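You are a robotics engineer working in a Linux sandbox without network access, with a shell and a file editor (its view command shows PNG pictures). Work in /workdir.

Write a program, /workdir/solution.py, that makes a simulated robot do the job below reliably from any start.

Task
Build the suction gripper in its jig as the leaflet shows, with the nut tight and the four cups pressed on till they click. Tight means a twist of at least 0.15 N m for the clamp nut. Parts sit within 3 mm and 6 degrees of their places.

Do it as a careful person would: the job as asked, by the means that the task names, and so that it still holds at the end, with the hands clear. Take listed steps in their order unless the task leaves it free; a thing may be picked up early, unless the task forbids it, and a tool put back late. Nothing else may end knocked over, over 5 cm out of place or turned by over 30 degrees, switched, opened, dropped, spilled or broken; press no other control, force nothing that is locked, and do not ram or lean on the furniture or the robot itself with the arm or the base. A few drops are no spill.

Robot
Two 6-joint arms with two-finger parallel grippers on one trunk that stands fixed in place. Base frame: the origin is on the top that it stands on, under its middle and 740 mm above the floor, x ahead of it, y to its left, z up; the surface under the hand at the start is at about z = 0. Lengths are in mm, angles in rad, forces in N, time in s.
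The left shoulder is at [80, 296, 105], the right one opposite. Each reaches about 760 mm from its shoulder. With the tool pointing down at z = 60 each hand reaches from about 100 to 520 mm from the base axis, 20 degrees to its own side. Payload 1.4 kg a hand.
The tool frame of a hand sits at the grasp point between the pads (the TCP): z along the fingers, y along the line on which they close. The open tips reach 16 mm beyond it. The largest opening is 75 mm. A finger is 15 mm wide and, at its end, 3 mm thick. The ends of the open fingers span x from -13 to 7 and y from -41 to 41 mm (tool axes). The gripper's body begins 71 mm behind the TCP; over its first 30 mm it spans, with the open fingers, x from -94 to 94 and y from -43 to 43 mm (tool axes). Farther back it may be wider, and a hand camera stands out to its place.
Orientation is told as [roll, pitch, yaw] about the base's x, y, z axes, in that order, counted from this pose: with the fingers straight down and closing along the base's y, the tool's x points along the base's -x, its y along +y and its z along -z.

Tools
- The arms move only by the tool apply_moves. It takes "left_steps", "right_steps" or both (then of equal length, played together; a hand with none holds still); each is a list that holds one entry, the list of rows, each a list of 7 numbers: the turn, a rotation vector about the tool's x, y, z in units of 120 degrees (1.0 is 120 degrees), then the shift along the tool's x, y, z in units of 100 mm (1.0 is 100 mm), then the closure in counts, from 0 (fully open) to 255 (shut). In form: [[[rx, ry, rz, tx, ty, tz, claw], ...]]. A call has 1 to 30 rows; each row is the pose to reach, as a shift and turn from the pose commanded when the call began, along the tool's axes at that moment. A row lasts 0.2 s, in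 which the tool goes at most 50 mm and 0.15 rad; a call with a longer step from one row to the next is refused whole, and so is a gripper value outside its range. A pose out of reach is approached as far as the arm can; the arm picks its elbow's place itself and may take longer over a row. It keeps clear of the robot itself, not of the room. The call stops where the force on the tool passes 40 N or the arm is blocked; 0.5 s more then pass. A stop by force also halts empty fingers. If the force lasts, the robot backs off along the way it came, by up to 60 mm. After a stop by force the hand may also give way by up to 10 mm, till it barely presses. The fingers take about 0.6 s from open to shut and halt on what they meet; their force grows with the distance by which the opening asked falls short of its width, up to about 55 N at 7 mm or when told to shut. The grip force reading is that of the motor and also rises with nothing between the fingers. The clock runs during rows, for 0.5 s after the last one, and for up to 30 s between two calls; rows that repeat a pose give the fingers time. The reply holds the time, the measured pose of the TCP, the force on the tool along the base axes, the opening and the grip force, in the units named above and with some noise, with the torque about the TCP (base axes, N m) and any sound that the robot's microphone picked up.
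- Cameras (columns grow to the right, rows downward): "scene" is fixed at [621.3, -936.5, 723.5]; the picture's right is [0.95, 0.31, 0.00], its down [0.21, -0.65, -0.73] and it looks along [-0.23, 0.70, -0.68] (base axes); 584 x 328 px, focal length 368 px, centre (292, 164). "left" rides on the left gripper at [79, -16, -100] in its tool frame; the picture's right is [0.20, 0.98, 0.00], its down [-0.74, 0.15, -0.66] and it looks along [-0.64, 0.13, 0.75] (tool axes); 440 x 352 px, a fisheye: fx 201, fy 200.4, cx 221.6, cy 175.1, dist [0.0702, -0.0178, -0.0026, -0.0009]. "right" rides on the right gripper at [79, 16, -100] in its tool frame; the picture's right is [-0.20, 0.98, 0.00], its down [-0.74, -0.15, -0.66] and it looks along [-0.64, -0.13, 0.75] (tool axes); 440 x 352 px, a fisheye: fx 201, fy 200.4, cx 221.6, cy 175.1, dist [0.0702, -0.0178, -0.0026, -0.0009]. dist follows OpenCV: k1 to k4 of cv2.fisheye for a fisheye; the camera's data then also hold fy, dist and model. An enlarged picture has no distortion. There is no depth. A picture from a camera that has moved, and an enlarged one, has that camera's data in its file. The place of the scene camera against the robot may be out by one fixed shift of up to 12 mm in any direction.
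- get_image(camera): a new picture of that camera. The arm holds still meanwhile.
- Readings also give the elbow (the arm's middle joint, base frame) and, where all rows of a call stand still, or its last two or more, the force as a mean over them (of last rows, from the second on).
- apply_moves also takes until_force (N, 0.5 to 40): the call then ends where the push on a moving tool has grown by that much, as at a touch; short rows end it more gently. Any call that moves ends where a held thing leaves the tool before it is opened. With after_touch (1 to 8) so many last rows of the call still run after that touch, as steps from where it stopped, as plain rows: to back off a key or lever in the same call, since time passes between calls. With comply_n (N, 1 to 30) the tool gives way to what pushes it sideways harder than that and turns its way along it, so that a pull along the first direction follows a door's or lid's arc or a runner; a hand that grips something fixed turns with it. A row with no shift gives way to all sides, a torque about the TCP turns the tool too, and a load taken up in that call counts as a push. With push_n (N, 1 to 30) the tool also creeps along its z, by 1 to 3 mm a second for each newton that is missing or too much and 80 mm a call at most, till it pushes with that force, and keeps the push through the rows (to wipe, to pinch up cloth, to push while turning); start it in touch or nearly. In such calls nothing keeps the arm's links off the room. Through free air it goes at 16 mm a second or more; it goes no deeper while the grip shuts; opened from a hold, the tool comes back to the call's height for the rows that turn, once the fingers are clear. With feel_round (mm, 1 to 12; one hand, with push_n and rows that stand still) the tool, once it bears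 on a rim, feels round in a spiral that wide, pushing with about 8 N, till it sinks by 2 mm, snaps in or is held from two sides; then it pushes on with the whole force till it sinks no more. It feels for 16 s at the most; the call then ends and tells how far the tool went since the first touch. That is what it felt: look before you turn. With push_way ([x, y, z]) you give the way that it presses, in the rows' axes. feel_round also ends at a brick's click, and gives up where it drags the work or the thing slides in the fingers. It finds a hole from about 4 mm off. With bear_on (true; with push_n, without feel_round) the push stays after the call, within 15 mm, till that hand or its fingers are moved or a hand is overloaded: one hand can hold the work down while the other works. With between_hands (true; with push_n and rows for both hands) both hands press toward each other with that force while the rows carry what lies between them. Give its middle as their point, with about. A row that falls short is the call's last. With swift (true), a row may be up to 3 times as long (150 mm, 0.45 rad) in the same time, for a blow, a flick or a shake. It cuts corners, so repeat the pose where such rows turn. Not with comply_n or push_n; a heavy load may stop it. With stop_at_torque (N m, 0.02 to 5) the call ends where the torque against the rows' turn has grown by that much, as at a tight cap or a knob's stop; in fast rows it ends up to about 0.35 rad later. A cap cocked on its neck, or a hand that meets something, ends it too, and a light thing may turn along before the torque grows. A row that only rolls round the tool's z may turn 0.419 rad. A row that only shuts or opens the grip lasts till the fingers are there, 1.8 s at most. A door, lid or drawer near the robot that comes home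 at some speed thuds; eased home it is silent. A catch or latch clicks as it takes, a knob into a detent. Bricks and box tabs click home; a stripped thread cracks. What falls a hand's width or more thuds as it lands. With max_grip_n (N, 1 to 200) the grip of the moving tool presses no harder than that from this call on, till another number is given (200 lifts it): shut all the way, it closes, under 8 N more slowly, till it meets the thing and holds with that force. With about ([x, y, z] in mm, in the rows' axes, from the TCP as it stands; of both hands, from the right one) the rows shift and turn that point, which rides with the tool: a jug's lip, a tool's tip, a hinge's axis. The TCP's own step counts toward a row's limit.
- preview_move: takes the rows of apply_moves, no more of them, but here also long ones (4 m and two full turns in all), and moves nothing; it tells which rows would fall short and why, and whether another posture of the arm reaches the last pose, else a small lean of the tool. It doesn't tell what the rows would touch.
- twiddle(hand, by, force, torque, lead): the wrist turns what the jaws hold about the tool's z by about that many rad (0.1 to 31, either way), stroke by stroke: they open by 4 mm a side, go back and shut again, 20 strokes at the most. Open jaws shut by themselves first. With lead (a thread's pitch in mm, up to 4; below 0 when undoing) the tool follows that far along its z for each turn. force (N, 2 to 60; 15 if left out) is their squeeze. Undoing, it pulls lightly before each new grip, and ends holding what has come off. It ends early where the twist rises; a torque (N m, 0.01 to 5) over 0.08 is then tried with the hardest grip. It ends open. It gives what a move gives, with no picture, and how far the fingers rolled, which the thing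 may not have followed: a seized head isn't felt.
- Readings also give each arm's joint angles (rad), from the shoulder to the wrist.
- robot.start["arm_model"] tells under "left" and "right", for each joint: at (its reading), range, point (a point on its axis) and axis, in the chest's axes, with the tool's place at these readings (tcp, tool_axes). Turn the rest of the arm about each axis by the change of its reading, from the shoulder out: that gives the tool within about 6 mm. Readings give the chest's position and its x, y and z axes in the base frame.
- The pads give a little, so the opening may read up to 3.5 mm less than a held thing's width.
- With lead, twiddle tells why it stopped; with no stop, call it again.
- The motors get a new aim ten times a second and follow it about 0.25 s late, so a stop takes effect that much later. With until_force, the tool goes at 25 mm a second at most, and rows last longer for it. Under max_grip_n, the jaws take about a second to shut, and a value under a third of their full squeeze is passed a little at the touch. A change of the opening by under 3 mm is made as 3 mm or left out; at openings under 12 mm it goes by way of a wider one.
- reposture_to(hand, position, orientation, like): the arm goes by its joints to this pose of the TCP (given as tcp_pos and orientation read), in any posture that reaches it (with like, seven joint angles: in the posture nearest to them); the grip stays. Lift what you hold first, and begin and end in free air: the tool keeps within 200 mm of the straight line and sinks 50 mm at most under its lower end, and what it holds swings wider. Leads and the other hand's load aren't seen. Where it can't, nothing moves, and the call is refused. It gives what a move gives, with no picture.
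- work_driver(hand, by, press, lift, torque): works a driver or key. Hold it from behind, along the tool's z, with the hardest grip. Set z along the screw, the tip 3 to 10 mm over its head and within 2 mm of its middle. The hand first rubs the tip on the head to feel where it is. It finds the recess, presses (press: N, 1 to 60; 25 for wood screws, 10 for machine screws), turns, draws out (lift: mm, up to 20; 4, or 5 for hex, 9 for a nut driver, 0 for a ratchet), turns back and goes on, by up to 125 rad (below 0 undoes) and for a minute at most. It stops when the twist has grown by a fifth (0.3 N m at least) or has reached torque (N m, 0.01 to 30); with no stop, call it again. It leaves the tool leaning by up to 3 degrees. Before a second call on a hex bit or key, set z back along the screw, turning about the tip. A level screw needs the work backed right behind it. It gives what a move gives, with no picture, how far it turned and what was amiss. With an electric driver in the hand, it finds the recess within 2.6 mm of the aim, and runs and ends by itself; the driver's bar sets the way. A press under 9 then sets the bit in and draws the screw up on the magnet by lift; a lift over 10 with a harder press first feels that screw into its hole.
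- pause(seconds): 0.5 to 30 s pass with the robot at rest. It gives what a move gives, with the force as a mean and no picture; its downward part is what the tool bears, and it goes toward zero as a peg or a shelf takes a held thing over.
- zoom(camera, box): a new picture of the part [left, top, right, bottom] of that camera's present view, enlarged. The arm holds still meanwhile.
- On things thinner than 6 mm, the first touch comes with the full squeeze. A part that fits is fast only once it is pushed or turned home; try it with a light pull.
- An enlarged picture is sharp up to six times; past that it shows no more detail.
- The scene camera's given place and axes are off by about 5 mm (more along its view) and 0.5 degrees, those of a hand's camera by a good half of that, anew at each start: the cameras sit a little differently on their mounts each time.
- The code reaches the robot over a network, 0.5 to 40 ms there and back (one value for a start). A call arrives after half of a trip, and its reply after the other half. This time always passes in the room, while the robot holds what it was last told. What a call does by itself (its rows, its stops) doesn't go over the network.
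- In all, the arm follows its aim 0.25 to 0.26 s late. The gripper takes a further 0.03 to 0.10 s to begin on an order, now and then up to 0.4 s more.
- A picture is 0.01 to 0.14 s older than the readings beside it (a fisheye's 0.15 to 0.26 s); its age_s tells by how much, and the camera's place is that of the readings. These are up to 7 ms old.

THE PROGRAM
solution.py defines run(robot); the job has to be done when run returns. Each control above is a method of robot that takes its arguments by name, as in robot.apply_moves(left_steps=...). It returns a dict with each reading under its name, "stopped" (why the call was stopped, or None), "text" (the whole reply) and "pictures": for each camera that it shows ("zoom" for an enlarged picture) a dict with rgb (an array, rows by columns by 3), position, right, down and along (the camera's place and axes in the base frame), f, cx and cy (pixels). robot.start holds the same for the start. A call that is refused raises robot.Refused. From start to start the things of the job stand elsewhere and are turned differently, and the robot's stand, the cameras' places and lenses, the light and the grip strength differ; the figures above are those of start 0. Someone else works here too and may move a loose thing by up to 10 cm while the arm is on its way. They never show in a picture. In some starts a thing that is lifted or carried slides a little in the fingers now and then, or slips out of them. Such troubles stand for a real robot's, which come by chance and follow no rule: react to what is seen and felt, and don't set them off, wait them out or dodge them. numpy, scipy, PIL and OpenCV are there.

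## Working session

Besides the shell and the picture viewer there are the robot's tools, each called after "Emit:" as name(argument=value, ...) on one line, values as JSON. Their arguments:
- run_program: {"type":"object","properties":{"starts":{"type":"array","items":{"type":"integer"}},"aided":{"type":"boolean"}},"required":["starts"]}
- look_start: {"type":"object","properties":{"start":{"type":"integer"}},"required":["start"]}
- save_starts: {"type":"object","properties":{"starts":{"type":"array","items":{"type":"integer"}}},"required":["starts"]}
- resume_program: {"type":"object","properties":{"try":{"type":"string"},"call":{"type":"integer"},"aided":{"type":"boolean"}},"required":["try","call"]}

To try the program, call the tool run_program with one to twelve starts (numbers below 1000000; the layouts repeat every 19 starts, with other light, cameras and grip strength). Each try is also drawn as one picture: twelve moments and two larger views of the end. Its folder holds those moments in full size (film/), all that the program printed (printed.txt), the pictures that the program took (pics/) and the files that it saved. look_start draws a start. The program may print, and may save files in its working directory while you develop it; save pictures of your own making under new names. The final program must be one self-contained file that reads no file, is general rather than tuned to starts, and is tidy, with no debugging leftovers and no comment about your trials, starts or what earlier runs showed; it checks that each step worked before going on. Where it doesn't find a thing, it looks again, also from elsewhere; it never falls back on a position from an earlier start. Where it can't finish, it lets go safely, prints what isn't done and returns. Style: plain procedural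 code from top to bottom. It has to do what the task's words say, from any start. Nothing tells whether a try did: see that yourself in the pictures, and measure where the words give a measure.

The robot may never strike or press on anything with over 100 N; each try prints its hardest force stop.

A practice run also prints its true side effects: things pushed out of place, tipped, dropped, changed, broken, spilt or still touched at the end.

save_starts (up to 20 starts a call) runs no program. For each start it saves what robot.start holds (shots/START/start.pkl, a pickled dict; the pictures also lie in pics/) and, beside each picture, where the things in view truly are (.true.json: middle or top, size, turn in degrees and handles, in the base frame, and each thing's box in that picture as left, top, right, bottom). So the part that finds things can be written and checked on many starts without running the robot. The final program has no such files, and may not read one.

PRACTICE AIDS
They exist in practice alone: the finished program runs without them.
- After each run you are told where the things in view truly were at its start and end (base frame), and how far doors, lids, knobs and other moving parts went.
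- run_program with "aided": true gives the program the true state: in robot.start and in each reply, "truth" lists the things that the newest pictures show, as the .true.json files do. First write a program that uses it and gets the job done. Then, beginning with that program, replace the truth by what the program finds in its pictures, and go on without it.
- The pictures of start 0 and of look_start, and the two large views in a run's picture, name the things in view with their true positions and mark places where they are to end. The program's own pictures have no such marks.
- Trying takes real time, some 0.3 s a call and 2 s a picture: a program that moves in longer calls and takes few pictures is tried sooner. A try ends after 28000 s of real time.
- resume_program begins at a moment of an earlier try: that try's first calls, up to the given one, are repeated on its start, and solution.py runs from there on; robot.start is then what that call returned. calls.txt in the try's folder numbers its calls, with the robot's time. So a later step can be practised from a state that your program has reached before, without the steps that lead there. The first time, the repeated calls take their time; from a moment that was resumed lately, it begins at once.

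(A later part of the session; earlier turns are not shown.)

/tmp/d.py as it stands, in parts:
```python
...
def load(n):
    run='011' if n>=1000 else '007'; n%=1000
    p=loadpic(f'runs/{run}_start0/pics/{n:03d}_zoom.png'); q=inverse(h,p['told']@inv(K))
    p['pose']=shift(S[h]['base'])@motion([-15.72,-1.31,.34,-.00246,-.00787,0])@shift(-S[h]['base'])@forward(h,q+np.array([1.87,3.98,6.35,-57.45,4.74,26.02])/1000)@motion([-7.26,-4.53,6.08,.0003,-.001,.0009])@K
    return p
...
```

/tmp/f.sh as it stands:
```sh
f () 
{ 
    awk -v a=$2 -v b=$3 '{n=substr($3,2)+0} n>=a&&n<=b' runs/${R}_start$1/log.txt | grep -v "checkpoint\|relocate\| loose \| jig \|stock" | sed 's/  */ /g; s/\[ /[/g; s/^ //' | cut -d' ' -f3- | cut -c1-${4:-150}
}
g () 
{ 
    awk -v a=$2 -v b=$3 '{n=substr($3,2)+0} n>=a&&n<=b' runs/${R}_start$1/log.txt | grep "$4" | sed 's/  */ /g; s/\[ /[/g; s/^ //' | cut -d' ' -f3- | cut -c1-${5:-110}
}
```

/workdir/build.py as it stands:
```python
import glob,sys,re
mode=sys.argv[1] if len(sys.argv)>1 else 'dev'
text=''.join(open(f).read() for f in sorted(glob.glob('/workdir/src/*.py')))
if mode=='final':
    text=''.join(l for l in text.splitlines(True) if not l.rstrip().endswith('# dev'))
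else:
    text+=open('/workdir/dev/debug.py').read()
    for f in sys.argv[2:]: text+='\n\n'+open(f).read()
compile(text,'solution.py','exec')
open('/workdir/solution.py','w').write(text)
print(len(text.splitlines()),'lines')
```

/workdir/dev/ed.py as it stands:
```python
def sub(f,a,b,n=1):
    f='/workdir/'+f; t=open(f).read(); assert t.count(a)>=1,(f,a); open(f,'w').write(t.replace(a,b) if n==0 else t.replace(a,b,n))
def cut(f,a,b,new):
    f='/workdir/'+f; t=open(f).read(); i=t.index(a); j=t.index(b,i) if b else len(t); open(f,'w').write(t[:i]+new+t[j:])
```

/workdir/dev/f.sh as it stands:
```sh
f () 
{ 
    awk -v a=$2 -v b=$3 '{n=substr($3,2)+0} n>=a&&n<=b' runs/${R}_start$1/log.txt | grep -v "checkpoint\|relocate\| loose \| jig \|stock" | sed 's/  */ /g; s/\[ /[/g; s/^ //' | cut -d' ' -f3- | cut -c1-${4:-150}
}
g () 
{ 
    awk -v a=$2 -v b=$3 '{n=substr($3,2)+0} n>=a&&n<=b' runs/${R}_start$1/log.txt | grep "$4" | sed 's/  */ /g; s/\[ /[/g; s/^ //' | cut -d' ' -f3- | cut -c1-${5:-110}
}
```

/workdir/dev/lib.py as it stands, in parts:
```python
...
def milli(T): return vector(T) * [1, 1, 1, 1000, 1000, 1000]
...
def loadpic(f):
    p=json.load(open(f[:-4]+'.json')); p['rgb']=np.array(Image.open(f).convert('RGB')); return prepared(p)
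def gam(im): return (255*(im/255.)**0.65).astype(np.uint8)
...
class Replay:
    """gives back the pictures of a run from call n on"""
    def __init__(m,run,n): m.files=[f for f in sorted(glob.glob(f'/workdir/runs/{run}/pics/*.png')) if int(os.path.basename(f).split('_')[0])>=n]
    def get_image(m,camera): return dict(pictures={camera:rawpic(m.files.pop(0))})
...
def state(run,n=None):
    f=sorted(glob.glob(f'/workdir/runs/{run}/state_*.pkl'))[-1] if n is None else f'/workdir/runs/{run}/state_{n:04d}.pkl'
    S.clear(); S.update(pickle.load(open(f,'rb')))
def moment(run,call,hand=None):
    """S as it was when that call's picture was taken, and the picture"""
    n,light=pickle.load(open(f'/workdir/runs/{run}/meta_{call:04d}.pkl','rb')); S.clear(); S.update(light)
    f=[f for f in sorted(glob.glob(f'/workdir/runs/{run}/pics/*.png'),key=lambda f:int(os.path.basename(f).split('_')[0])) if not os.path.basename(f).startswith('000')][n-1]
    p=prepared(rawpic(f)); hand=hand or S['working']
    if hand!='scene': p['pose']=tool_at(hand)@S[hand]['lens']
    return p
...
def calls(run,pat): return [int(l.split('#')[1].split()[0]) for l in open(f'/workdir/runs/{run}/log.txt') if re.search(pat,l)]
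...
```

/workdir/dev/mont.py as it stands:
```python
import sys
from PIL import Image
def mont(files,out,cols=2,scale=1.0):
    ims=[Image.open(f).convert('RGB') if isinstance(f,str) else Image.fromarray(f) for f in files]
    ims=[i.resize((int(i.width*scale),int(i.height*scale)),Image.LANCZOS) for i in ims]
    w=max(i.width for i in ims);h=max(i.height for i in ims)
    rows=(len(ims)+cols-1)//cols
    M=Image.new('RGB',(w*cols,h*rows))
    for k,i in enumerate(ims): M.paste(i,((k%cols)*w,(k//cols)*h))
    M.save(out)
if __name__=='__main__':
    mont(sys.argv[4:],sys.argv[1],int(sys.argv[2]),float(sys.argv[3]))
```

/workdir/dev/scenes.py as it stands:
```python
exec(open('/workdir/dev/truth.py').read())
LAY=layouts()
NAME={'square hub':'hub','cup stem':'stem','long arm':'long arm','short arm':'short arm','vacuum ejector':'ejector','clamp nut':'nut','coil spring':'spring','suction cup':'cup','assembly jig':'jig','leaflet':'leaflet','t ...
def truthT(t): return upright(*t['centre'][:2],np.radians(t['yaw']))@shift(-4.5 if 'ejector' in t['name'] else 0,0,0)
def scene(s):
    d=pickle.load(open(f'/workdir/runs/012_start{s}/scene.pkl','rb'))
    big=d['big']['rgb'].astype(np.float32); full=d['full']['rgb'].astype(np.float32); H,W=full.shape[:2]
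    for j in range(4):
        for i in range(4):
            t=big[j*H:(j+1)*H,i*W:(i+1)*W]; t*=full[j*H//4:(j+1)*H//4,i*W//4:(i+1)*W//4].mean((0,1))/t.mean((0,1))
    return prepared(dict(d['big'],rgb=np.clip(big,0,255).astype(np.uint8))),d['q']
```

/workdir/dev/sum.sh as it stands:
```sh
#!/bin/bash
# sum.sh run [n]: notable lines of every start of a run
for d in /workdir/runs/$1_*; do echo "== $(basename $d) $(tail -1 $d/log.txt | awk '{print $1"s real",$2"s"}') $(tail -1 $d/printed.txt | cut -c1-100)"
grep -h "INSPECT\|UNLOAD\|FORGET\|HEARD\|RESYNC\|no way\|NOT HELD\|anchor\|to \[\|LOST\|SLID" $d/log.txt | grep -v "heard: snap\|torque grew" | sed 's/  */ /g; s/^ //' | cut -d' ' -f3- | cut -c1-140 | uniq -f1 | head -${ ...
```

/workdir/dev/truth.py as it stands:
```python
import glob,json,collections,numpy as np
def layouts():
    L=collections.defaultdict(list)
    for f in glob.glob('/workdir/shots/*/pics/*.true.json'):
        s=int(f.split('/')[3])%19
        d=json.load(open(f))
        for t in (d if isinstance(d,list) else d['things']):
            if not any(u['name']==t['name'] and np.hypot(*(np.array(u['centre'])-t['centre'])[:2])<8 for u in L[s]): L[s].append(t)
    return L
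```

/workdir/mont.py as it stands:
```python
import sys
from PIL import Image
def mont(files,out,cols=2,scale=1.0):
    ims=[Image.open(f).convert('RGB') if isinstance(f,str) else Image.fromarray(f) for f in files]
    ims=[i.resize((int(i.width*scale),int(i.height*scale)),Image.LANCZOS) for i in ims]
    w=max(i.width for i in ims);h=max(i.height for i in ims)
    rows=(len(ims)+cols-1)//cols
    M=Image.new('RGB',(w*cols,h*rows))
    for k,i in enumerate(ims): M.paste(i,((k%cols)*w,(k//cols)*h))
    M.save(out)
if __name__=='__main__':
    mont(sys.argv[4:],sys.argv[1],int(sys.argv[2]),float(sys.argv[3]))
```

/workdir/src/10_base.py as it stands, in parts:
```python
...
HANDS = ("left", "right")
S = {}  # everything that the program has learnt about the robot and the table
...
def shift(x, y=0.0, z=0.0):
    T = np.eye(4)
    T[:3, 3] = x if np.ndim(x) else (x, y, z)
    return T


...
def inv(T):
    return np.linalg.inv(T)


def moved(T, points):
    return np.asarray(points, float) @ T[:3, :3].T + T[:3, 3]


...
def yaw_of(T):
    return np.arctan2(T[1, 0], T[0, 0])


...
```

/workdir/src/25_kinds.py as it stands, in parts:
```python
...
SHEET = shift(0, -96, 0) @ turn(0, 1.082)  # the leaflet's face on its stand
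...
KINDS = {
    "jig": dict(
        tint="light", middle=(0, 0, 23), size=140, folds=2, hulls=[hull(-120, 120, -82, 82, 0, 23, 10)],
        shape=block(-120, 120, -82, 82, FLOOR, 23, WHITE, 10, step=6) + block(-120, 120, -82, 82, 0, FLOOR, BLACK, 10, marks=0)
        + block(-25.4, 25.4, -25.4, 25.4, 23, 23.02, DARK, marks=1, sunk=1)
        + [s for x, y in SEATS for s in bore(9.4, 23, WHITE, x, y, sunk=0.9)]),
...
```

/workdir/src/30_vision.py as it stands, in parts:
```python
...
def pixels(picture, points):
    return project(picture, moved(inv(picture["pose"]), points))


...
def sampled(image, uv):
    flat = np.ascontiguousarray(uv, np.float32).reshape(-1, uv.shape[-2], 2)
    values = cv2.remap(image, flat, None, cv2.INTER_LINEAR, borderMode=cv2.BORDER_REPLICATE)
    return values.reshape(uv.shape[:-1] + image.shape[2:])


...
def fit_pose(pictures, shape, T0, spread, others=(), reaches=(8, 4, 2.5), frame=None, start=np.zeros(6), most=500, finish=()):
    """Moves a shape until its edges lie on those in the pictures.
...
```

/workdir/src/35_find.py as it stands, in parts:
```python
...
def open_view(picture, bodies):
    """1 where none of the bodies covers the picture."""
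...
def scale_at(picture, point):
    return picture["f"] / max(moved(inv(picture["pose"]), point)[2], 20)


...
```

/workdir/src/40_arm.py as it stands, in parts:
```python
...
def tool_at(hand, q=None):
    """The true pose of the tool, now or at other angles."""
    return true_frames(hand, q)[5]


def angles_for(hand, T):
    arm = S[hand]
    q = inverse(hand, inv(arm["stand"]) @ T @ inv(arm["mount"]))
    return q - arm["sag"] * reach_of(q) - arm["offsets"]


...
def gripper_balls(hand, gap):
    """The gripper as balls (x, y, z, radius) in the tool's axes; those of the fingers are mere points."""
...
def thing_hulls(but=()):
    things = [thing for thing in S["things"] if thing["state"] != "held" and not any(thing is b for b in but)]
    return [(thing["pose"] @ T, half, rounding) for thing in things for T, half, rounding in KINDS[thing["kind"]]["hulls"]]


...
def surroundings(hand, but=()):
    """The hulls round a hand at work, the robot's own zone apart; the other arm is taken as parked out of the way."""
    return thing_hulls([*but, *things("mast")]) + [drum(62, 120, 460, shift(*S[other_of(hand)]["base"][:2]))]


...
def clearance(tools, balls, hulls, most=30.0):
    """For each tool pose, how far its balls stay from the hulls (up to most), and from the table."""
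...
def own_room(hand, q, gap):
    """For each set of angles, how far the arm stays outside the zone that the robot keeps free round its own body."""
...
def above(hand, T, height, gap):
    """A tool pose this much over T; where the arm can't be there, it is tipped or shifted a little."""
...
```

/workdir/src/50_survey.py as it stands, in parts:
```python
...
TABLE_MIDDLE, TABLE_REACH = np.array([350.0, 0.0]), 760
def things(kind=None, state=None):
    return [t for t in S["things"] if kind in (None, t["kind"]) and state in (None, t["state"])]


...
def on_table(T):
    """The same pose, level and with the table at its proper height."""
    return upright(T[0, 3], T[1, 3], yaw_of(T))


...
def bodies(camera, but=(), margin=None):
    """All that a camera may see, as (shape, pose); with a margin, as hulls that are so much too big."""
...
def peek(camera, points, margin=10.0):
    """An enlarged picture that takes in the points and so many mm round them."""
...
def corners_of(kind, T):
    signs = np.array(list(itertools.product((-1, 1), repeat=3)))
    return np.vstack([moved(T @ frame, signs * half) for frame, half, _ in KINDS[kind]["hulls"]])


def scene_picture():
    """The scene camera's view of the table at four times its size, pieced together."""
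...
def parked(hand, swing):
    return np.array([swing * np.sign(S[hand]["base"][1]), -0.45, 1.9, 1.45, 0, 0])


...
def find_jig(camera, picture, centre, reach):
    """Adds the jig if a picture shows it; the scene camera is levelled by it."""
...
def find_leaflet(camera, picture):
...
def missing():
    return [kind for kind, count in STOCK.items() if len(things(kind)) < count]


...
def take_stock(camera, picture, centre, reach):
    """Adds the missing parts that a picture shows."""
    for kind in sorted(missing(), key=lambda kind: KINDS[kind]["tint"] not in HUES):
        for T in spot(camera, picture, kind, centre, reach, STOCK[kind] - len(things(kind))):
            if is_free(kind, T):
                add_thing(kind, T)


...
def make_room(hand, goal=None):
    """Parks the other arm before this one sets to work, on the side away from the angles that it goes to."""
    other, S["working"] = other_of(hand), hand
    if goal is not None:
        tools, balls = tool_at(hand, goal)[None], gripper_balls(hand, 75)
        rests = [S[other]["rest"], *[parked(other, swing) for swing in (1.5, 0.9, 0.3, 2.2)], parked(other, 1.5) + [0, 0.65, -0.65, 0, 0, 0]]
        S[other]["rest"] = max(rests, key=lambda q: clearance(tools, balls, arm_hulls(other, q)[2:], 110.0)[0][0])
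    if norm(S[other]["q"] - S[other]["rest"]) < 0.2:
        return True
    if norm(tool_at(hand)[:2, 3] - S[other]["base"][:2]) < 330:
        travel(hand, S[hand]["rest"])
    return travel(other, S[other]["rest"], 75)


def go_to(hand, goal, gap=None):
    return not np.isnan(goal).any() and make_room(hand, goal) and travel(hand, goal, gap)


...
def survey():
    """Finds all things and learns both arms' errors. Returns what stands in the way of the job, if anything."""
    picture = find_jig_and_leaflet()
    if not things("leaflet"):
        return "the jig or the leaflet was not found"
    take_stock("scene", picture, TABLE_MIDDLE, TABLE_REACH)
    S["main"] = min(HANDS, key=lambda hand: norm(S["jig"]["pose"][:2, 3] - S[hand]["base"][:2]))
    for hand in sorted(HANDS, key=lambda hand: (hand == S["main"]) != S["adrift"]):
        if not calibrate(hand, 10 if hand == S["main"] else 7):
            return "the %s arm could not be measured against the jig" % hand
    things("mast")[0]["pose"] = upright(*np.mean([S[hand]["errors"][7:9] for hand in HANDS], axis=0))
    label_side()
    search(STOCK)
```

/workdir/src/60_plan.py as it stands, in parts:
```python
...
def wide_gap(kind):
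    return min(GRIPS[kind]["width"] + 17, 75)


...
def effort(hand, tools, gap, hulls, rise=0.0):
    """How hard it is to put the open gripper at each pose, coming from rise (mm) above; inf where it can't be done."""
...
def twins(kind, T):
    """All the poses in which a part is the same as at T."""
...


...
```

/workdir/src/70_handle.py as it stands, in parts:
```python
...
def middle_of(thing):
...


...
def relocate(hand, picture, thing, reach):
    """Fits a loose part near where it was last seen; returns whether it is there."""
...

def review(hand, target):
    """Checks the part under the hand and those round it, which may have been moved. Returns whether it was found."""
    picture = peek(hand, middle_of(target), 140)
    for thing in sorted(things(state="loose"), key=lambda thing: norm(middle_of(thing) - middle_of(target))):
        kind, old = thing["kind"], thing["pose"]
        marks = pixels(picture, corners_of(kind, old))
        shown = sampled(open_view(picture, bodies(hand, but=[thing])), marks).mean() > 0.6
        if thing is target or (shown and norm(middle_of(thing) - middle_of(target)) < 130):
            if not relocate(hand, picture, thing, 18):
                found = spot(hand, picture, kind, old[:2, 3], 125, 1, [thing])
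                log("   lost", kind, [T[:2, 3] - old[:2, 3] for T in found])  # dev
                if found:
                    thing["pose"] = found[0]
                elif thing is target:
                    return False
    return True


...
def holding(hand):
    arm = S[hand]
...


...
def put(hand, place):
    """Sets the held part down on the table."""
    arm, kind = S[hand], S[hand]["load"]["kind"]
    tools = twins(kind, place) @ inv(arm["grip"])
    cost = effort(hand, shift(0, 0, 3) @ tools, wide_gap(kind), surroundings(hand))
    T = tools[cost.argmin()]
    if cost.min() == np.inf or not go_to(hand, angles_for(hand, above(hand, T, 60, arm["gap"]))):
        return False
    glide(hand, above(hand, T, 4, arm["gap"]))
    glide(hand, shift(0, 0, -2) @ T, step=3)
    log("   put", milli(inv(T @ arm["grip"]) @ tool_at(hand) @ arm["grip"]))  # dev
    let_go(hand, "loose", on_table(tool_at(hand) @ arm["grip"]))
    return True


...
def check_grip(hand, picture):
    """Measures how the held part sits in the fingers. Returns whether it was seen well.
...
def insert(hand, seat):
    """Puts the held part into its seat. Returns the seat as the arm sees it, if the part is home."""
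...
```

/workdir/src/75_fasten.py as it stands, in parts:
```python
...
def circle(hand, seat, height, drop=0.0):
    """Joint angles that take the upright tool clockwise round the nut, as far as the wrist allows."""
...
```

```bash
cd /workdir && cat > /tmp/t6.py <<'E'
exec(open('/workdir/dev/lib.py').read())
log=lambda *a:None
ims=[]
for d in sorted(glob.glob('/workdir/runs/040_*')):
    run=os.path.basename(d)
    if not glob.glob(d+'/state_*'): continue
    state(run); W=things('wall')[0]['pose']
    print(run,'leaflet in jig axes',(inv(S['front'])@things('leaflet')[0]['pose'])[:2,3].round(),'wall',(inv(S['front'])@W)[:2,3].round(),'yaw',round(yaw_of(W),2),round(yaw_of(inv(W)@things('leaflet')[0]['pose']),2),'bases',[moved(inv(W),S[h]['base'])[1].round() for h in HANDS])
    if run[-3:] in('203','205','202','196'):
        p=loadpic(d+'/pics/000_scene.png'); p['pose']=S['scene error']@p['told']; im=cv2.resize(gam(p['rgb']),None,fx=1.2,fy=1.2)
        for y,c in ((0,(255,0,0)),(50,(0,255,0)),(-50,(0,0,255))):
            for u in pixels(p,moved(W,[[x,y,0] for x in range(-900,900,25)])): cv2.circle(im,tuple((u*1.2).astype(int)),1,c,-1)
        ims.append(im)
cv2.imwrite('/tmp/m.png',np.vstack([np.hstack(ims[:2]),np.hstack(ims[2:])])[...,::-1])
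E
python3 /tmp/t6.py
```

```text
040_start191 leaflet in jig axes [-56. 338.] wall [-56. 448.] yaw -0.79 -0.03 bases [np.float64(-353.0), np.float64(-776.0)]
040_start193 leaflet in jig axes [ 65. 347.] wall [ 65. 457.] yaw -1.58 0.03 bases [np.float64(-713.0), np.float64(-710.0)]
040_start196 leaflet in jig axes [-47. 325.] wall [-47. 435.] yaw -0.79 0.04 bases [np.float64(-347.0), np.float64(-768.0)]
040_start197 leaflet in jig axes [-16. 324.] wall [-16. 434.] yaw -0.79 -0.04 bases [np.float64(-312.0), np.float64(-735.0)]
040_start202 leaflet in jig axes [ 32. 349.] wall [ 35. 459.] yaw -0.8 0.04 bases [np.float64(-378.0), np.float64(-797.0)]
040_start203 leaflet in jig axes [ 12. 330.] wall [ 12. 440.] yaw -0.79 -0.01 bases [np.float64(-293.0), np.float64(-717.0)]
040_start205 leaflet in jig axes [ 50. 357.] wall [ 50. 467.] yaw -1.57 -0.03 bases [np.float64(-674.0), np.float64(-673.0)]
040_start207 leaflet in jig axes [-89. 311.] wall [-89. 421.] yaw -0.78 -0.03 bases [np.float64(-284.0), np.float64(-709.0)]
040_start208 leaflet in jig axes [ 49. 327.] wall [ 49. 437.] yaw -0.78 -0.16 bases [np.float64(-295.0), np.float64(-720.0)]
```

View /tmp/m.png

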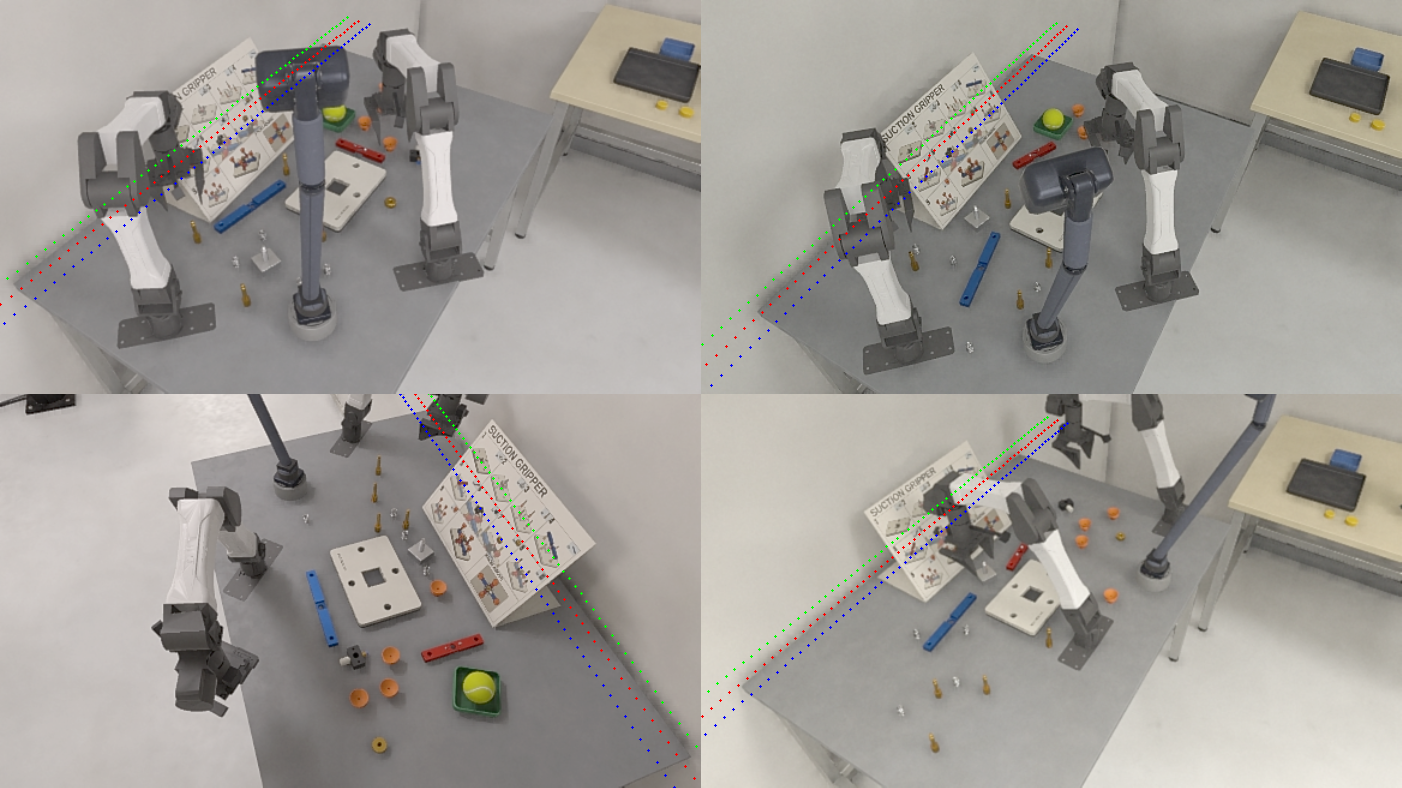

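```bash
cd /workdir && cat > /tmp/e6.py <<'E'
import sys; sys.path.insert(0,'/workdir/dev')
from ed import *
cut('src/50_survey.py','''        rests = [S[other]["rest"]''','''        S[other]["rest"] = max''','''        rests = np.array([parked(other, swing) + [0, out, -out, 0, 0, 0] for out in (0, 0.65) for swing in (1.5, 0.9, 2.2, 0.3)])
        room, _ = clearance(tool_at(other, rests), gripper_balls(other, 75), thing_hulls())
        rests = [S[other]["rest"], *rests[(room > 15) & (own_room(other, rests, 75) > 3)]]
''')
E
python3 /tmp/e6.py; source dev/f.sh; R=040; g 202 0 780 "add \|FORGET\|lost" 80 | awk '{printf "%s | ", $0} END{print ""}' | sed 's/ 0\. \]/]/g' | cut -c1-2500; ls runs/040_start202/v031[89]* runs/040_start202/v035[89]* runs/040_start202/v061[234]*;  python3 dev/mont.py /tmp/m.png 4 0.8 runs/040_start202/v031[89]* runs/040_start202/v035[89]* runs/040_start202/v061[234]*
```

```text
#2 add mast [0. 0. 0.] 0.0 | #38 add jig [357.56 -155.] 134.35699087571112 | #38 add leaflet [623.44 106.73] -43.45462243556079 | #38 add wall [702.09 183.64] -45.643009124288874 | #38 add tray [732.17 -213.36] 0.0 | #38 add stem [436.97 -4.91] 2.199221669280685e-05 | #38 add stem [118.37 33.72] -3.1091973938333042e-06 | #38 add long arm [246.38 106.15] 148.41222258117713 | #38 add short arm [608.98 -126.14] 22.390937022961378 | #38 add cup [766.16 -314.19] 9.80649550184756e-07 | #43 add spring [152.04 -16.46] -115.12193446107611 | #43 add spring [39.39 169.19] 7.400389576729274 | #90 add stem [409.23 6.75] 3.476955392797361e-07 | #90 add stem [190.01 -55.87] 2.0671191301224918e-06 | #90 add ejector [538.56 -303.33] 155.7082695045054 | #94 add nut [696.87 -415.62] 1.918981943600121e-07 | #94 add cup [462.43 -478.44] 8.121286136956973e-07 | #94 add cup [606.12 -346.76] 4.0268391039904265e-06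 | #94 add cup [634.62 -280.88] -4.51989760529366e-06 | #101 add hub [373.51 96.77] 33.63994280004998 | #123 add spring [14.14 170.77] -54.1248241799013 | #130 add spring [257.75 179.76] -67.57638659009791 | #132 lost stem [] | #249 lost spring [array([-21.62, 6.37])] | #249 lost stem [array([-25.61, 9.59])] | #299 lost stem [] | #319 lost stem [] | #319 FORGET stem [436.97 -4.91] | #327 add stem [260.45 275.92] -3.0281115538741246e-06 | #359 lost long arm [] | #359 FORGET long arm [246.38 106.15] | #361 add long arm [220.19 112.96] 149.5984066676764 | #472 lost cup [array([-17.92, 26. ])] | #614 lost spring [] | #614 FORGET spring [39.39 169.19] | #684 add spring [315.07 268.] -37.049353420486625 | 
runs/040_start202/v0319_stem.jpg
runs/040_start202/v0358_long_arm.jpg
runs/040_start202/v0612_spring.jpg
```

View /tmp/m.png

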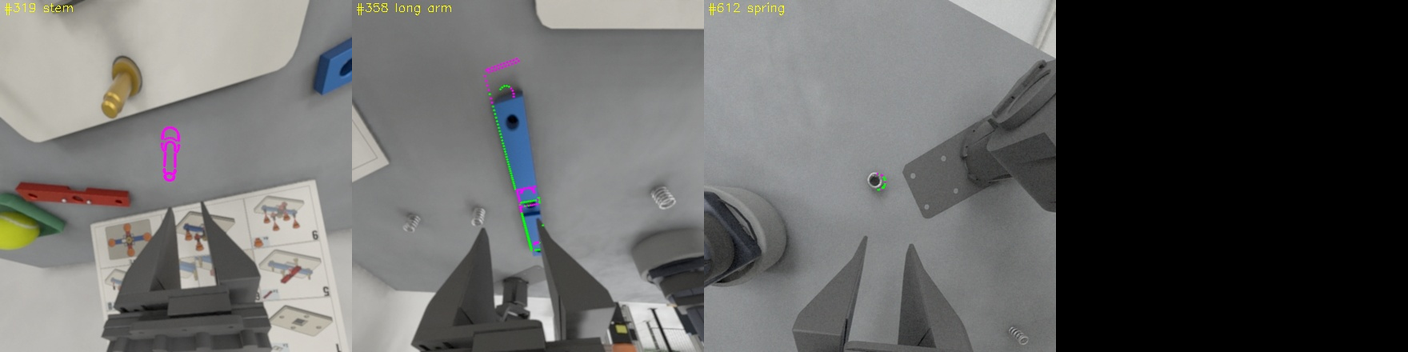

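```bash
cd /workdir && cat > /tmp/t7.py <<'E'
exec(open('/workdir/dev/lib.py').read())
log=lambda *a:None
for run in ('202','197','203','191','205','208'):
    run='040_start'+run; out=[]
    for c in sorted(set(calls(run,'relocate.* 1[0-9][0-9]$|relocate.* 2[0-9][0-9]$')+calls(run,'search '))):
        p=moment(run,c); h=S['working']; L=things('leaflet')[0]; hid=bodies(h,[L])
        edge=moved(L['pose']@SHEET,[[x,0,0] for x in np.linspace(-210,210,15)])
        vis=sampled(open_view(p,hid),pixels(p,edge)).mean()
        if vis<.4: continue
        px=scale_at(p,edge[7])
        T,share,count,cov=fit_pose([p],KINDS['leaflet']['shape'],L['pose'],[15,15,1,.003,.003,.03],hid,np.geomspace(max(35*px,6),max(2.5,3*px),6))
        d=milli(inv(L['pose'])@T); out.append('%.1f/%.2f(%.0f %.0f %.0f)'%(vis,share,d[0],d[1],d[5]))
    print(run,' '.join(out[:14]))
E
python3 /tmp/t7.py
```

```text
040_start202 0.8/0.50(3 -9 11) 1.0/0.68(12 -8 31) 0.9/0.58(-23 -8 9) 1.0/0.51(-0 -5 17) 0.5/0.78(0 -5 25) 0.6/1.00(0 -3 11) 0.5/0.64(10 -8 28) 0.9/0.57(-1 -6 17) 0.7/0.75(3 -6 11) 0.7/0.86(8 -6 24) 1.0/0.72(2 -9 20) 0.6/0.57(1 -8 20) 0.5/0.87(-3 -10 14) 0.8/0.63(-1 -5 21)
040_start197 0.4/0.97(-0 -2 -6) 0.4/1.00(1 -1 -2) 0.8/0.89(2 4 -5) 1.0/1.00(-2 -2 -7) 0.5/0.95(1 3 -4) 0.9/1.00(2 1 -6) 0.4/1.00(-2 1 -7) 0.5/1.00(1 -1 -8) 0.9/0.98(1 -1 -5) 0.5/1.00(1 -1 -9) 0.5/1.00(1 -1 -3) 0.5/1.00(2 -1 -13) 0.5/0.95(0 9 -7) 1.0/0.87(1 1 -5)
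040_start203 0.4/0.83(2 -3 -12) 1.0/1.00(2 -6 0) 0.7/1.00(1 -3 4) 0.6/1.00(4 -4 3) 0.7/0.94(3 -8 -9) 1.0/0.80(1 -2 -6) 0.7/0.91(5 -5 -1) 1.0/0.89(2 -3 -8) 0.8/0.89(9 0 -10) 0.5/0.65(-3 -2 -13) 0.8/1.00(0 -3 -4) 0.5/0.95(2 -1 4) 0.4/1.00(0 0 -5)
040_start191 0.9/0.75(1 -3 -13) 0.4/0.95(-4 -3 -7) 0.7/1.00(-3 1 -17) 0.8/1.00(3 -1 -3) 0.7/0.88(5 1 -8) 0.9/1.00(-1 4 4) 0.9/0.77(6 -2 -7) 0.5/0.98(-2 -5 -7) 0.7/1.00(-6 -2 2) 0.5/1.00(0 3 -4) 0.5/1.00(-0 -0 -8)
040_start205 0.6/0.93(-8 -6 -8) 0.9/0.78(-10 -7 -3)
040_start208 0.5/1.00(-4 -10 -3) 0.7/0.99(-1 -11 4) 1.0/0.94(-1 -11 -3) 0.4/1.00(2 -13 -6) 1.0/0.82(-0 -9 -4) 0.5/1.00(-1 -9 -7) 0.6/0.97(-1 -7 -14) 0.9/1.00(-6 -10 -2) 0.7/1.00(-0 -12 -6) 0.6/1.00(-0 -13 -1) 0.4/1.00(-2 -12 4)
```

```bash
cd /workdir && cat > /tmp/e7.py <<'E'
import sys; sys.path.insert(0,'/workdir/dev')
from ed import *
sub('src/50_survey.py','''    take_stock("scene", picture, TABLE_MIDDLE, TABLE_REACH)
''','''    if not S["adrift"]:
        take_stock("scene", picture, TABLE_MIDDLE, TABLE_REACH)
''')
sub('src/70_handle.py','''def review(hand, target):''','''def relocate_leaflet(hand, picture):
    """Corrects the leaflet's place, if enough of it shows."""
    leaflet = things("leaflet")[0]
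    px = scale_at(picture, leaflet["pose"][:3, 3])
    T, share, count, _ = fit_pose([picture], KINDS["leaflet"]["shape"], leaflet["pose"], [3, 5, 0.5, 0.002, 0.002, 0.005],
                                  bodies(hand, but=[leaflet]), np.geomspace(np.clip(20 * px, 6, 25), 3, 5))
    if share > 0.7 and count > 30:
        log("   leaflet", round(float(share), 2), count, milli(inv(leaflet["pose"]) @ T))  # dev
        leaflet["pose"] = on_table(T)


def review(hand, target):''')
sub('src/70_handle.py','''    picture = peek(hand, middle_of(target), 140)
''','''    picture = peek(hand, middle_of(target), 140)
    relocate_leaflet(hand, picture)
''')
sub('src/70_handle.py','''    tools = twins(kind, place) @ inv(arm["grip"])
    cost = effort(hand, shift(0, 0, 3) @ tools, wide_gap(kind), surroundings(hand))
    T = tools[cost.argmin()]
    if cost.min() == np.inf or not go_to(hand, angles_for(hand, above(hand, T, 60, arm["gap"]))):
        return False
''','''    places = twins(kind, place)
    cost = effort(hand, shift(0, 0, 3) @ places @ inv(arm["grip"]), wide_gap(kind), surroundings(hand))
    place = places[cost.argmin()]
    if cost.min() == np.inf or not go_to(hand, angles_for(hand, above(hand, place @ inv(arm["grip"]), 60, arm["gap"]))) or not holding(hand):
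        return False
    check_grip(hand, peek(hand, corners_of(kind, tool_at(hand) @ arm["grip"]), 25))
    T = place @ inv(arm["grip"])
''')
sub('dev/sum.sh','LOST\\|SLID','LOST\\|RETRY\\|NOT THERE\\|raked')
E
python3 /tmp/e7.py; python3 build.py dev && timeout 550 python3 dev/mock.py 15 2>&1 | tail -5
```

```text
2148 lines
Not done: the jig or the leaflet was not found
```

```bash
cd /workdir && cat dev/mock.py | cut -c1-220
```

```text
# kinematic stand-in for catching programming errors offline: python3 dev/mock.py LAYOUT
import sys,os,pickle,json,glob
os.makedirs('/tmp/mock',exist_ok=True); os.chdir('/tmp/mock'); os.system('rm -f /tmp/mock/*')
exec(compile(open('/workdir/solution.py').read(),'/workdir/solution.py','exec'))
exec(open('/workdir/dev/scenes.py').read())
class Mock:
    class Refused(Exception): pass
    def __init__(m,s):
        m.start=pickle.load(open(f'/workdir/shots/{s}/start.pkl','rb')); m.t=0; m.T={}; m.gap={h:75 for h in HANDS}; m.K={}; m.held={}
        m.world=[[k,T] for k,T in pickle.load(open('/workdir/dev/worlds.pkl','rb'))[s%19]]
        for h in HANDS:
            T=np.eye(4); T[:3,:3]=Rotation.from_euler('xyz',m.start[h+'_orientation']).as_matrix(); m.T[h]=shift(m.start[h+'_tcp_pos'])@T@DOWN
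            m.K[h]=inv(m.T[h])@prepared(m.start['pictures'][h])['told']
    def reply(m):
        r=dict(stopped=None,text='',t=m.t)
        for h,side in zip(HANDS,(-1,1)):
            q=inverse(h,m.T[h]); assert in_range(q,-0.07),q
            r.update({h+'_tcp_pos':m.T[h][:3,3],h+'_orientation':Rotation.from_matrix((m.T[h]@DOWN)[:3,:3]).as_euler('xyz'),h+'_finger_gap':round(m.gap[h]),h+'_wrist_force':[0,0,0],
              h+'_joint angles':np.insert(q*[side,1,1,1,side,side]+[0,0,0,0,np.pi/2,0],2,0),h+'_grasp_force':0,h+'_ft_torque':[0,0,0]})
        return r
    def reposture_to(m,**k): return m.reply()
    def pause(m,**k): return m.reply()
    def twiddle(m,**k): return dict(m.reply(),text='the twist rose')
    def apply_moves(m,**k):
        for h in HANDS:
            if h+'_steps' in k:
                rows=np.array(k[h+'_steps'][0]); assert len(rows)<=30
                P=[np.eye(4)]+[motion(np.r_[r[3:6]*100,r[:3]*np.radians(120)]) for r in rows]
                for a,b in zip(P,P[1:]): v=vector(inv(a)@b); assert norm(v[:3])<=50 and norm(v[3:])<=.15,v
                m.T[h]=m.T[h]@P[-1]; m.t+=.2*len(rows)+.5; gap=75*(1-rows[-1][6]/255)
                if h in m.held:
                    w,G,width=m.held[h]; w[1]=m.T[h]@G
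                    if gap>width+2: del m.held[h]
                    else: gap=width
                elif gap<m.gap[h]:
                    for w in m.world:
                        if w[0] in GRIPS and gap<GRIPS[w[0]]['width'] and any(distances(moved(m.T[h],[[0,0,8]]),(w[1]@T,a,b))[0]<1 for T,a,b in KINDS[w[0]]['hulls']):
                            gap=GRIPS[w[0]]['width']; m.held[h]=(w,inv(m.T[h])@w[1],gap)
                m.gap[h]=gap
        return m.reply()
    def render(m,p,pose,size):
        p=dict(p,position=pose[:3,3],right=pose[:3,0],down=pose[:3,1],along=pose[:3,2],pose=pose)
        uv=np.stack(np.meshgrid(np.arange(size[0]),np.arange(size[1])),-1).astype(float)
        B=[(KINDS[k]['shape'],T) for k,T in m.world]+[(fingers(m.gap[h]),m.T[h]) for h in HANDS]
        for k,T in m.world:
            if k=='leaflet': B.append(([s for i in range(-4,5) for j in range(6) for s in block(i*44-12,i*44+12,15+j*46,45+j*46,0,.1,BLACK,frame=SHEET)],T))
            if k=='spring': B.append((sum([turned([(7.9,z),(7.9,z+2)],BLACK,n=12) for z in range(3,22,4)],[]),T))
        rays=rays_through(p,uv).reshape(-1,3); c=cast(pose[:3,3],rays,B)[1]
        p['rgb']=cv2.GaussianBlur(c.reshape(size[1],size[0],3),(0,0),.6).astype(np.uint8); del p['pose']; return p
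    def get_image(m,camera):
        p=m.start['pictures'][camera]; return dict(pictures={camera:m.render(p,prepared(p)['told'],(584,328))})
    def zoom(m,camera,box):
        p=m.start['pictures'][camera]; l,t,r,b=box
        if camera=='scene':
            k=584/(r-l); return dict(pictures=dict(zoom=m.render(dict(f=p['f']*k,cx=(p['cx']-l)*k,cy=(p['cy']-t)*k),prepared(p)['told'],(584,328))))
        xy=(np.array([[l,(t+b)/2],[r,(t+b)/2],[(l+r)/2,t],[(l+r)/2,b]])-[p['cx'],p['cy']])/p['f']; a=norm(xy)[:,None]; xy=xy/a*np.tan(np.minimum(a/(1+.06*a*a),1.1))
        f=440/np.ptp(xy,axis=0).max(); c=220-f*(xy.min(0)+xy.max(0))/2
        return dict(pictures=dict(zoom=m.render(dict(f=f,cx=c[0],cy=c[1]),m.T[camera]@m.K[camera],(440,440))))
GRIPS=globals().get('GRIPS',{})
run(Mock(int(sys.argv[1])))
```

```bash
cd /workdir && (timeout 560 python3 dev/mock.py 0 2>&1 | tail -5; grep -c . /tmp/mock/log.txt; grep "plan\|RETRY\|UNLOAD" /tmp/mock/log.txt | cut -c1-100 | tail -5; tail -1 /tmp/mock/log.txt | cut -c1-100)
```

```text
Not done: the jig or the leaflet was not found
16
  14   89 #70 checkpoint end
```

```bash
cd /workdir && cut -c1-150 /tmp/mock/log.txt | head -8; ls -la dev/worlds.pkl dev/scenes.py; cat dev/scenes.py | cut -c1-200 | head -20
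```

```text
   0    0 #2 add mast [0. 0. 0.] 0.0
   6    9 #18 jig scene []
  10   13 #34 jig scene []
  10   17 #37 jig left []
  11   23 #40 jig right []
  11   30 #43 jig left []
  11   39 #46 jig right []
  12   45 #49 jig left []
-rw-r--r-- 1 agent agent   852 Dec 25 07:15 dev/scenes.py
-rw-r--r-- 1 agent agent 52307 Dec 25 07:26 dev/worlds.pkl
exec(open('/workdir/dev/truth.py').read())
LAY=layouts()
NAME={'square hub':'hub','cup stem':'stem','long arm':'long arm','short arm':'short arm','vacuum ejector':'ejector','clamp nut':'nut','coil spring':'spring','suction cup':'cup','assembly jig':'jig','l
def truthT(t): return upright(*t['centre'][:2],np.radians(t['yaw']))@shift(-4.5 if 'ejector' in t['name'] else 0,0,0)
def scene(s):
    d=pickle.load(open(f'/workdir/runs/012_start{s}/scene.pkl','rb'))
    big=d['big']['rgb'].astype(np.float32); full=d['full']['rgb'].astype(np.float32); H,W=full.shape[:2]
    for j in range(4):
        for i in range(4):
            t=big[j*H:(j+1)*H,i*W:(i+1)*W]; t*=full[j*H//4:(j+1)*H//4,i*W//4:(i+1)*W//4].mean((0,1))/t.mean((0,1))
    return prepared(dict(d['big'],rgb=np.clip(big,0,255).astype(np.uint8))),d['q']
```

```bash
cd /workdir && cat > /tmp/t5.py <<'E'
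exec(open('/workdir/dev/lib.py').read())
_log=log
for run in ('040_start191','040_start203'):
    d='/workdir/runs/'+run
    state(run)
    pics=sorted(glob.glob(d+'/pics/*.png'),key=lambda f:int(os.path.basename(f).split('_')[0]))
    first=[f for f in pics if f.endswith('_scene.png') and not os.path.basename(f).startswith('000')][0]
    S['robot']=Replay(run,0); S['robot'].files=pics[pics.index(first):]
    for h in HANDS: S[h]['q']=S[h]['rest']
    S['scene error']=np.eye(4); p=scene_picture(); S['things']=things('mast')
    find_jig('scene',p,TABLE_MIDDLE,450); find_leaflet('scene',p)
    log=lambda *a:None
    take_stock('scene',p,TABLE_MIDDLE,TABLE_REACH); print(missing(), len(things()))
    log=_log
E
python3 /tmp/t5.py; python3 -c "
import pickle;w=pickle.load(open('/workdir/dev/worlds.pkl','rb'));print([(k,T[:3,3].round()) for k,T in w[0]][:4])"
```

```text
jig scene [(np.float64(0.9274193548387096), np.float32(0.8079252)), (np.float64(0.2384937238493724), np.float32(0.3675332)), (np.float64(0.13564668769716087), np.float32(0.25369644))]
add jig [ 327.82 -104.16    0.  ] 134.78448162335155
leaflet 1.151684397584075 [1.15 1.15 0.78 0.76 0.74 0.7  0.62 0.61 0.61 0.6  0.6  0.52 0.46 0.46 0.4  0.39 0.37 0.36 0.36 0.28 0.22 0.22 0.2  0.2  0.19 0.19 0.19 0.16 0.15 0.15]
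add leaflet [528.6  173.28   0.  ] -47.127098479775654
add wall [606.67 250.77   0.  ] -45.215518376648454
['hub', 'long arm', 'spring'] 18
jig scene [(np.float64(1.0), np.float32(0.78689384)), (np.float64(0.346875), np.float32(0.32637262)), (np.float64(0.12626262626262627), np.float32(0.4516066)), (np.float64(0.08208955223880597), np.float32(0.4336962))]
add jig [ 365.39 -213.78    0.  ] 134.95555914892296
leaflet 1.155143056117313 [ 1.16  0.83  0.82  0.7   0.65  0.64  0.61  0.53  0.51  0.5   0.46  0.46  0.45  0.44  0.39  0.37  0.36  0.34  0.33  0.33  0.32  0.3   0.3   0.29  0.27  0.26  0.15  0.09  0.05 -1.  ]
add leaflet [606.97  10.98   0.  ] -45.42068425706279
add wall [684.82  88.7    0.  ] -45.04444085107703
['hub', 'spring', 'tray'] 16
[('hub', array([ 162., -117.,    0.])), ('long arm', array([363.,  -3.,   0.])), ('short arm', array([ 590., -234.,    0.])), ('ejector', array([ 468., -352.,    0.]))]
```

Emit:
run_program(starts=[198,206,205,202])

```text
start 198: the program ran to its end; ended at 1433 s after 715 calls; force stops 0; side effects: none; picture: runs/041_start198/film.png
truly, at the start (base frame, mm): square hub middle [112.0, 18.0, 35.0], turned -126.0 degrees; long arm middle [302.0, 68.0, 8.0], turned -25.0 degrees; short arm middle [602.0, -207.0, 11.0], turned -141.0 degrees; vacuum ejector middle [278.0, -434.0, 11.0], turned -86.0 degrees; cup stem middle [294.0, -43.0, 36.0], turned 82.0 degrees; coil spring middle [431.0, -57.0, 12.0], turned -155.0 degrees; cup stem middle [146.0, -114.0, 36.0], turned 66.0 degrees; coil spring middle [167.0, -18.0, 12.0], turned -104.0 degrees; cup stem middle [208.0, -234.0, 36.0], turned 162.0 degrees; coil spring middle [16.0, 72.0, 12.0], turned 46.0 degrees; cup stem middle [289.0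, 234.0, 36.0], turned 176.0 degrees; coil spring middle [195.0, 34.0, 12.0], turned 9.0 degrees; suction cup middle [493.0, -81.0, 16.0], turned 101.0 degrees; suction cup middle [473.0, -477.0, 16.0], turned 140.0 degrees; suction cup middle [677.0, -548.0, 16.0], turned 23.0 degrees; suction cup middle [494.0, -320.0, 16.0], turned -13.0 degrees
truly, at the end (base frame, mm): square hub middle [364.0, -202.0, 45.0], turned 135.0 degrees; long arm middle [364.0, -202.0, 40.0], turned -45.0 degrees; short arm middle [364.0, -202.0, 43.0], turned 135.0 degrees; vacuum ejector middle [367.0, -205.0, 59.0], turned -45.0 degrees; cup stem middle [297.0, -134.0, 46.0], turned 67.0 degrees; coil spring middle [297.0, -135.0, 60.0], turned -174.0 degrees; cup stem middle [431.0, -269.0, 46.0], turned 7.0 degrees; coil spring middle [406.0, -159.0, 60.0], turned -154.0 degrees; cup stem middle [406.0, -159.0, 46.0], turned -169.0 degrees; coil spring middle [431.0, -268.0, 60.0], turned -69.0 degrees; cup stem middle [322.0, -244.0, 46.0], turned 132.0 degrees; coil spring middle [321.0, -244.0, 60.0], turned -47.0 degrees; clamp nut middle [364.0, -202.0, 79.0], turned -125.0 degrees; suction cup middle [297.0, -134.0, 88.0], turned 116.0 degrees; suction cup middle [431.0, -269.0, 88.0], turned 171.0 degrees; suction cup middle [322.0, -244.0, 88.0], turned 52.0 degrees
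The gripper is built.

start 206: the program ran to its end; ended at 1620 s after 804 calls; force stops 0; side effects: none; picture: runs/041_start206/film.png
truly, at the start (base frame, mm): square hub middle [160.0, -92.0, 35.0], turned 56.0 degrees; long arm middle [318.0, 100.0, 8.0], turned -39.0 degrees; short arm middle [714.0, -575.0, 11.0], turned 138.0 degrees; vacuum ejector middle [400.0, -359.0, 11.0], turned -129.0 degrees; cup stem middle [514.0, -100.0, 36.0], turned 19.0 degrees; coil spring middle [266.0, -65.0, 12.0], turned 166.0 degrees; cup stem middle [500.0, -56.0, 36.0], turned -22.0 degrees; coil spring middle [205.0, 123.0, 12.0], turned 47.0 degrees; cup stem middle [370.0, 168.0, 36.0], turned 53.0 degrees; coil spring middle [265.0, 259.0, 12.0], turned -168.0 degrees; cup stem middle [79.0, -71.0, 36.0], turned -69.0 degrees; coil spring middle [275.0, 47.0, 12.0], turned -134.0 degrees; clamp nut middle [589.0, -190.0, 9.0], turned -72.0 degrees; suction cup middle [646.0, -237.0, 16.0], turned 173.0 degrees; suction cup middle [610.0, -357.0, 16.0], turned 122.0 degrees; suction cup middle [430.0, -457.0, 16.0], turned -89.0 degrees
truly, at the end (base frame, mm): square hub middle [399.0, -166.0, 45.0], turned 44.0 degrees; long arm middle [399.0, -166.0, 40.0], turned 135.0 degrees; short arm middle [399.0, -166.0, 43.0], turned 135.0 degrees; vacuum ejector middle [402.0, -170.0, 59.0], turned -45.0 degrees; cup stem middle [466.0, -233.0, 46.0], turned 20.0 degrees; coil spring middle [441.0, -124.0, 60.0], turned 144.0 degrees; cup stem middle [332.0, -99.0, 46.0], turned -9.0 degrees; coil spring middle [332.0, -99.0, 60.0], turned 24.0 degrees; cup stem middle [357.0, -209.0, 46.0], turned 7.0 degrees; coil spring middle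 [356.0, -209.0, 60.0], turned 130.0 degrees; coil spring middle [466.0, -234.0, 60.0], turned -176.0 degrees; clamp nut middle [399.0, -166.0, 79.0], turned -24.0 degrees; suction cup middle [332.0, -99.0, 88.0], turned -142.0 degrees; suction cup middle [466.0, -233.0, 88.0], turned 137.0 degrees; suction cup middle [415.0, -443.0, 15.0], turned -112.0 degrees; suction cup middle [442.0, -124.0, 88.0], turned 54.0 degrees
Not done: these parts are not in place: cup

start 205: the program ran to its end; ended at 1736 s after 836 calls; force stops 0; side effects: none; picture: runs/041_start205/film.png
truly, at the start (base frame, mm): square hub middle [431.0, 250.0, 35.0], turned -111.0 degrees; long arm middle [408.0, 441.0, 8.0], turned -87.0 degrees; short arm middle [399.0, 114.0, 11.0], turned -171.0 degrees; vacuum ejector middle [396.0, -171.0, 11.0], turned 150.0 degrees; cup stem middle [136.0, 369.0, 36.0], turned -175.0 degrees; coil spring middle [456.0, 526.0, 12.0], turned -17.0 degrees; cup stem middle [201.0, 753.0, 36.0], turned 127.0 degrees; coil spring middle [332.0, 723.0, 12.0], turned -27.0 degrees; cup stem middle [191.0, 571.0, 36.0], turned -20.0 degrees; coil spring middle [269.0, 592.0, 12.0], turned 180.0 degrees; cup stem middle [286.0, 641.0, 36.0], turned -24.0 degrees; coil spring middle [351.0, 448.0, 12.0], turned -10.0 degrees; clamp nut middle [165.0, -117.0, 9.0], turned 162.0 degrees; suction cup middle [69.0, 142.0, 16.0], turned 114.0 degrees; suction cup middle [253.0, -21.0, 16.0], turned -146.0 degrees; suction cup middle [233.0, -201.0, 16.0], turned -84.0 degrees
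truly, at the end (base frame, mm): square hub middle [265.0, 250.0, 45.0], turned -91.0 degrees; long arm middle [265.0, 250.0, 40.0], turned 90.0 degrees; short arm middle [265.0, 250.0, 43.0], turned -90.0 degrees; vacuum ejector middle [265.0, 245.0, 59.0], turned -90.0 degrees; coil spring middle [265.0, 345.0, 60.0], turned -37.0 degrees; cup stem middle [205.0, 250.0, 46.0], turned 67.0 degrees; coil spring middle [205.0, 250.0, 60.0], turned -87.0 degrees; cup stem middle [325.0, 250.0, 46.0], turned -96.0 degrees; coil spring middle [265.0, 155.0, 60.0], turned 86.0 degrees; cup stem middle [265.0, 345.0, 46.0], turned -54.0 degrees; coil spring middle [325.0, 250.0, 60.0], turned -45.0 degrees; clamp nut middle [265.0, 250.0, 79.0], turned -138.0 degrees; suction cup middle [325.0, 250.0, 88.0], turned 158.0 degrees; suction cup middle [205.0, 250.0, 88.0], turned -9.0 degrees; suction cup middle [265.0, 345.0, 88.0], turned -131.0 degrees; assembly jig middle [265.0, 250.0, 12.0], turned -90.0 degrees
The gripper is built.

start 202: the program ran to its end; ended at 1538 s after 749 calls; force stops 0; side effects: none; picture: runs/041_start202/film.png
truly, at the start (base frame, mm): square hub middle [382.0, 89.0, 35.0], turned 33.0 degrees; long arm middle [231.0, 105.0, 8.0], turned -31.0 degrees; short arm middle [590.0, -122.0, 11.0], turned 23.0 degrees; vacuum ejector middle [536.0, -311.0, 11.0], turned 154.0 degrees; cup stem middle [417.0, -3.0, 36.0], turned -96.0 degrees; coil spring middle [267.0, 170.0, 12.0], turned -85.0 degrees; cup stem middle [276.0, 265.0, 36.0], turned 6.0 degrees; coil spring middle [138.0, -17.0, 12.0], turned -85.0 degrees; cup stem middle [103.0, 33.0, 36.0], turned 56.0 degrees; coil spring middle [327.0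, 256.0, 12.0], turned -71.0 degrees; cup stem middle [198.0, -62.0, 36.0], turned -10.0 degrees; coil spring middle [25.0, 167.0, 12.0], turned 28.0 degrees; clamp nut middle [693.0, -428.0, 9.0], turned -153.0 degrees; suction cup middle [608.0, -358.0, 16.0], turned 128.0 degrees; suction cup middle [636.0, -293.0, 16.0], turned 69.0 degrees; suction cup middle [744.0, -307.0, 16.0], turned 30.0 degrees
truly, at the end (base frame, mm): square hub middle [364.0, -131.0, 45.0], turned 45.0 degrees; long arm middle [364.0, -131.0, 40.0], turned 135.0 degrees; short arm middle [364.0, -131.0, 43.0], turned 135.0 degrees; vacuum ejector middle [367.0, -134.0, 59.0], turned -45.0 degrees; cup stem middle [297.0, -64.0, 46.0], turned -97.0 degrees; coil spring middle [297.0, -64.0, 60.0], turned -108.0 degrees; cup stem middle [321.0, -173.0, 46.0], turned -48.0 degrees; coil spring middle [406.0, -89.0, 60.0], turned -135.0 degrees; cup stem middle [431.0, -198.0, 46.0], turned -18.0 degrees; coil spring middle [322.0, -173.0, 60.0], turned -159.0 degrees; cup stem middle [407.0, -89.0, 46.0], turned -25.0 degrees; coil spring middle [431.0, -198.0, 60.0], turned -20.0 degrees; clamp nut middle [364.0, -131.0, 79.0], turned -116.0 degrees; suction cup middle [431.0, -198.0, 88.0], turned 144.0 degrees; suction cup middle [297.0, -64.0, 88.0], turned 114.0 degrees; suction cup middle [321.0, -173.0, 88.0], turned 32.0 degrees
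The gripper is built.
```

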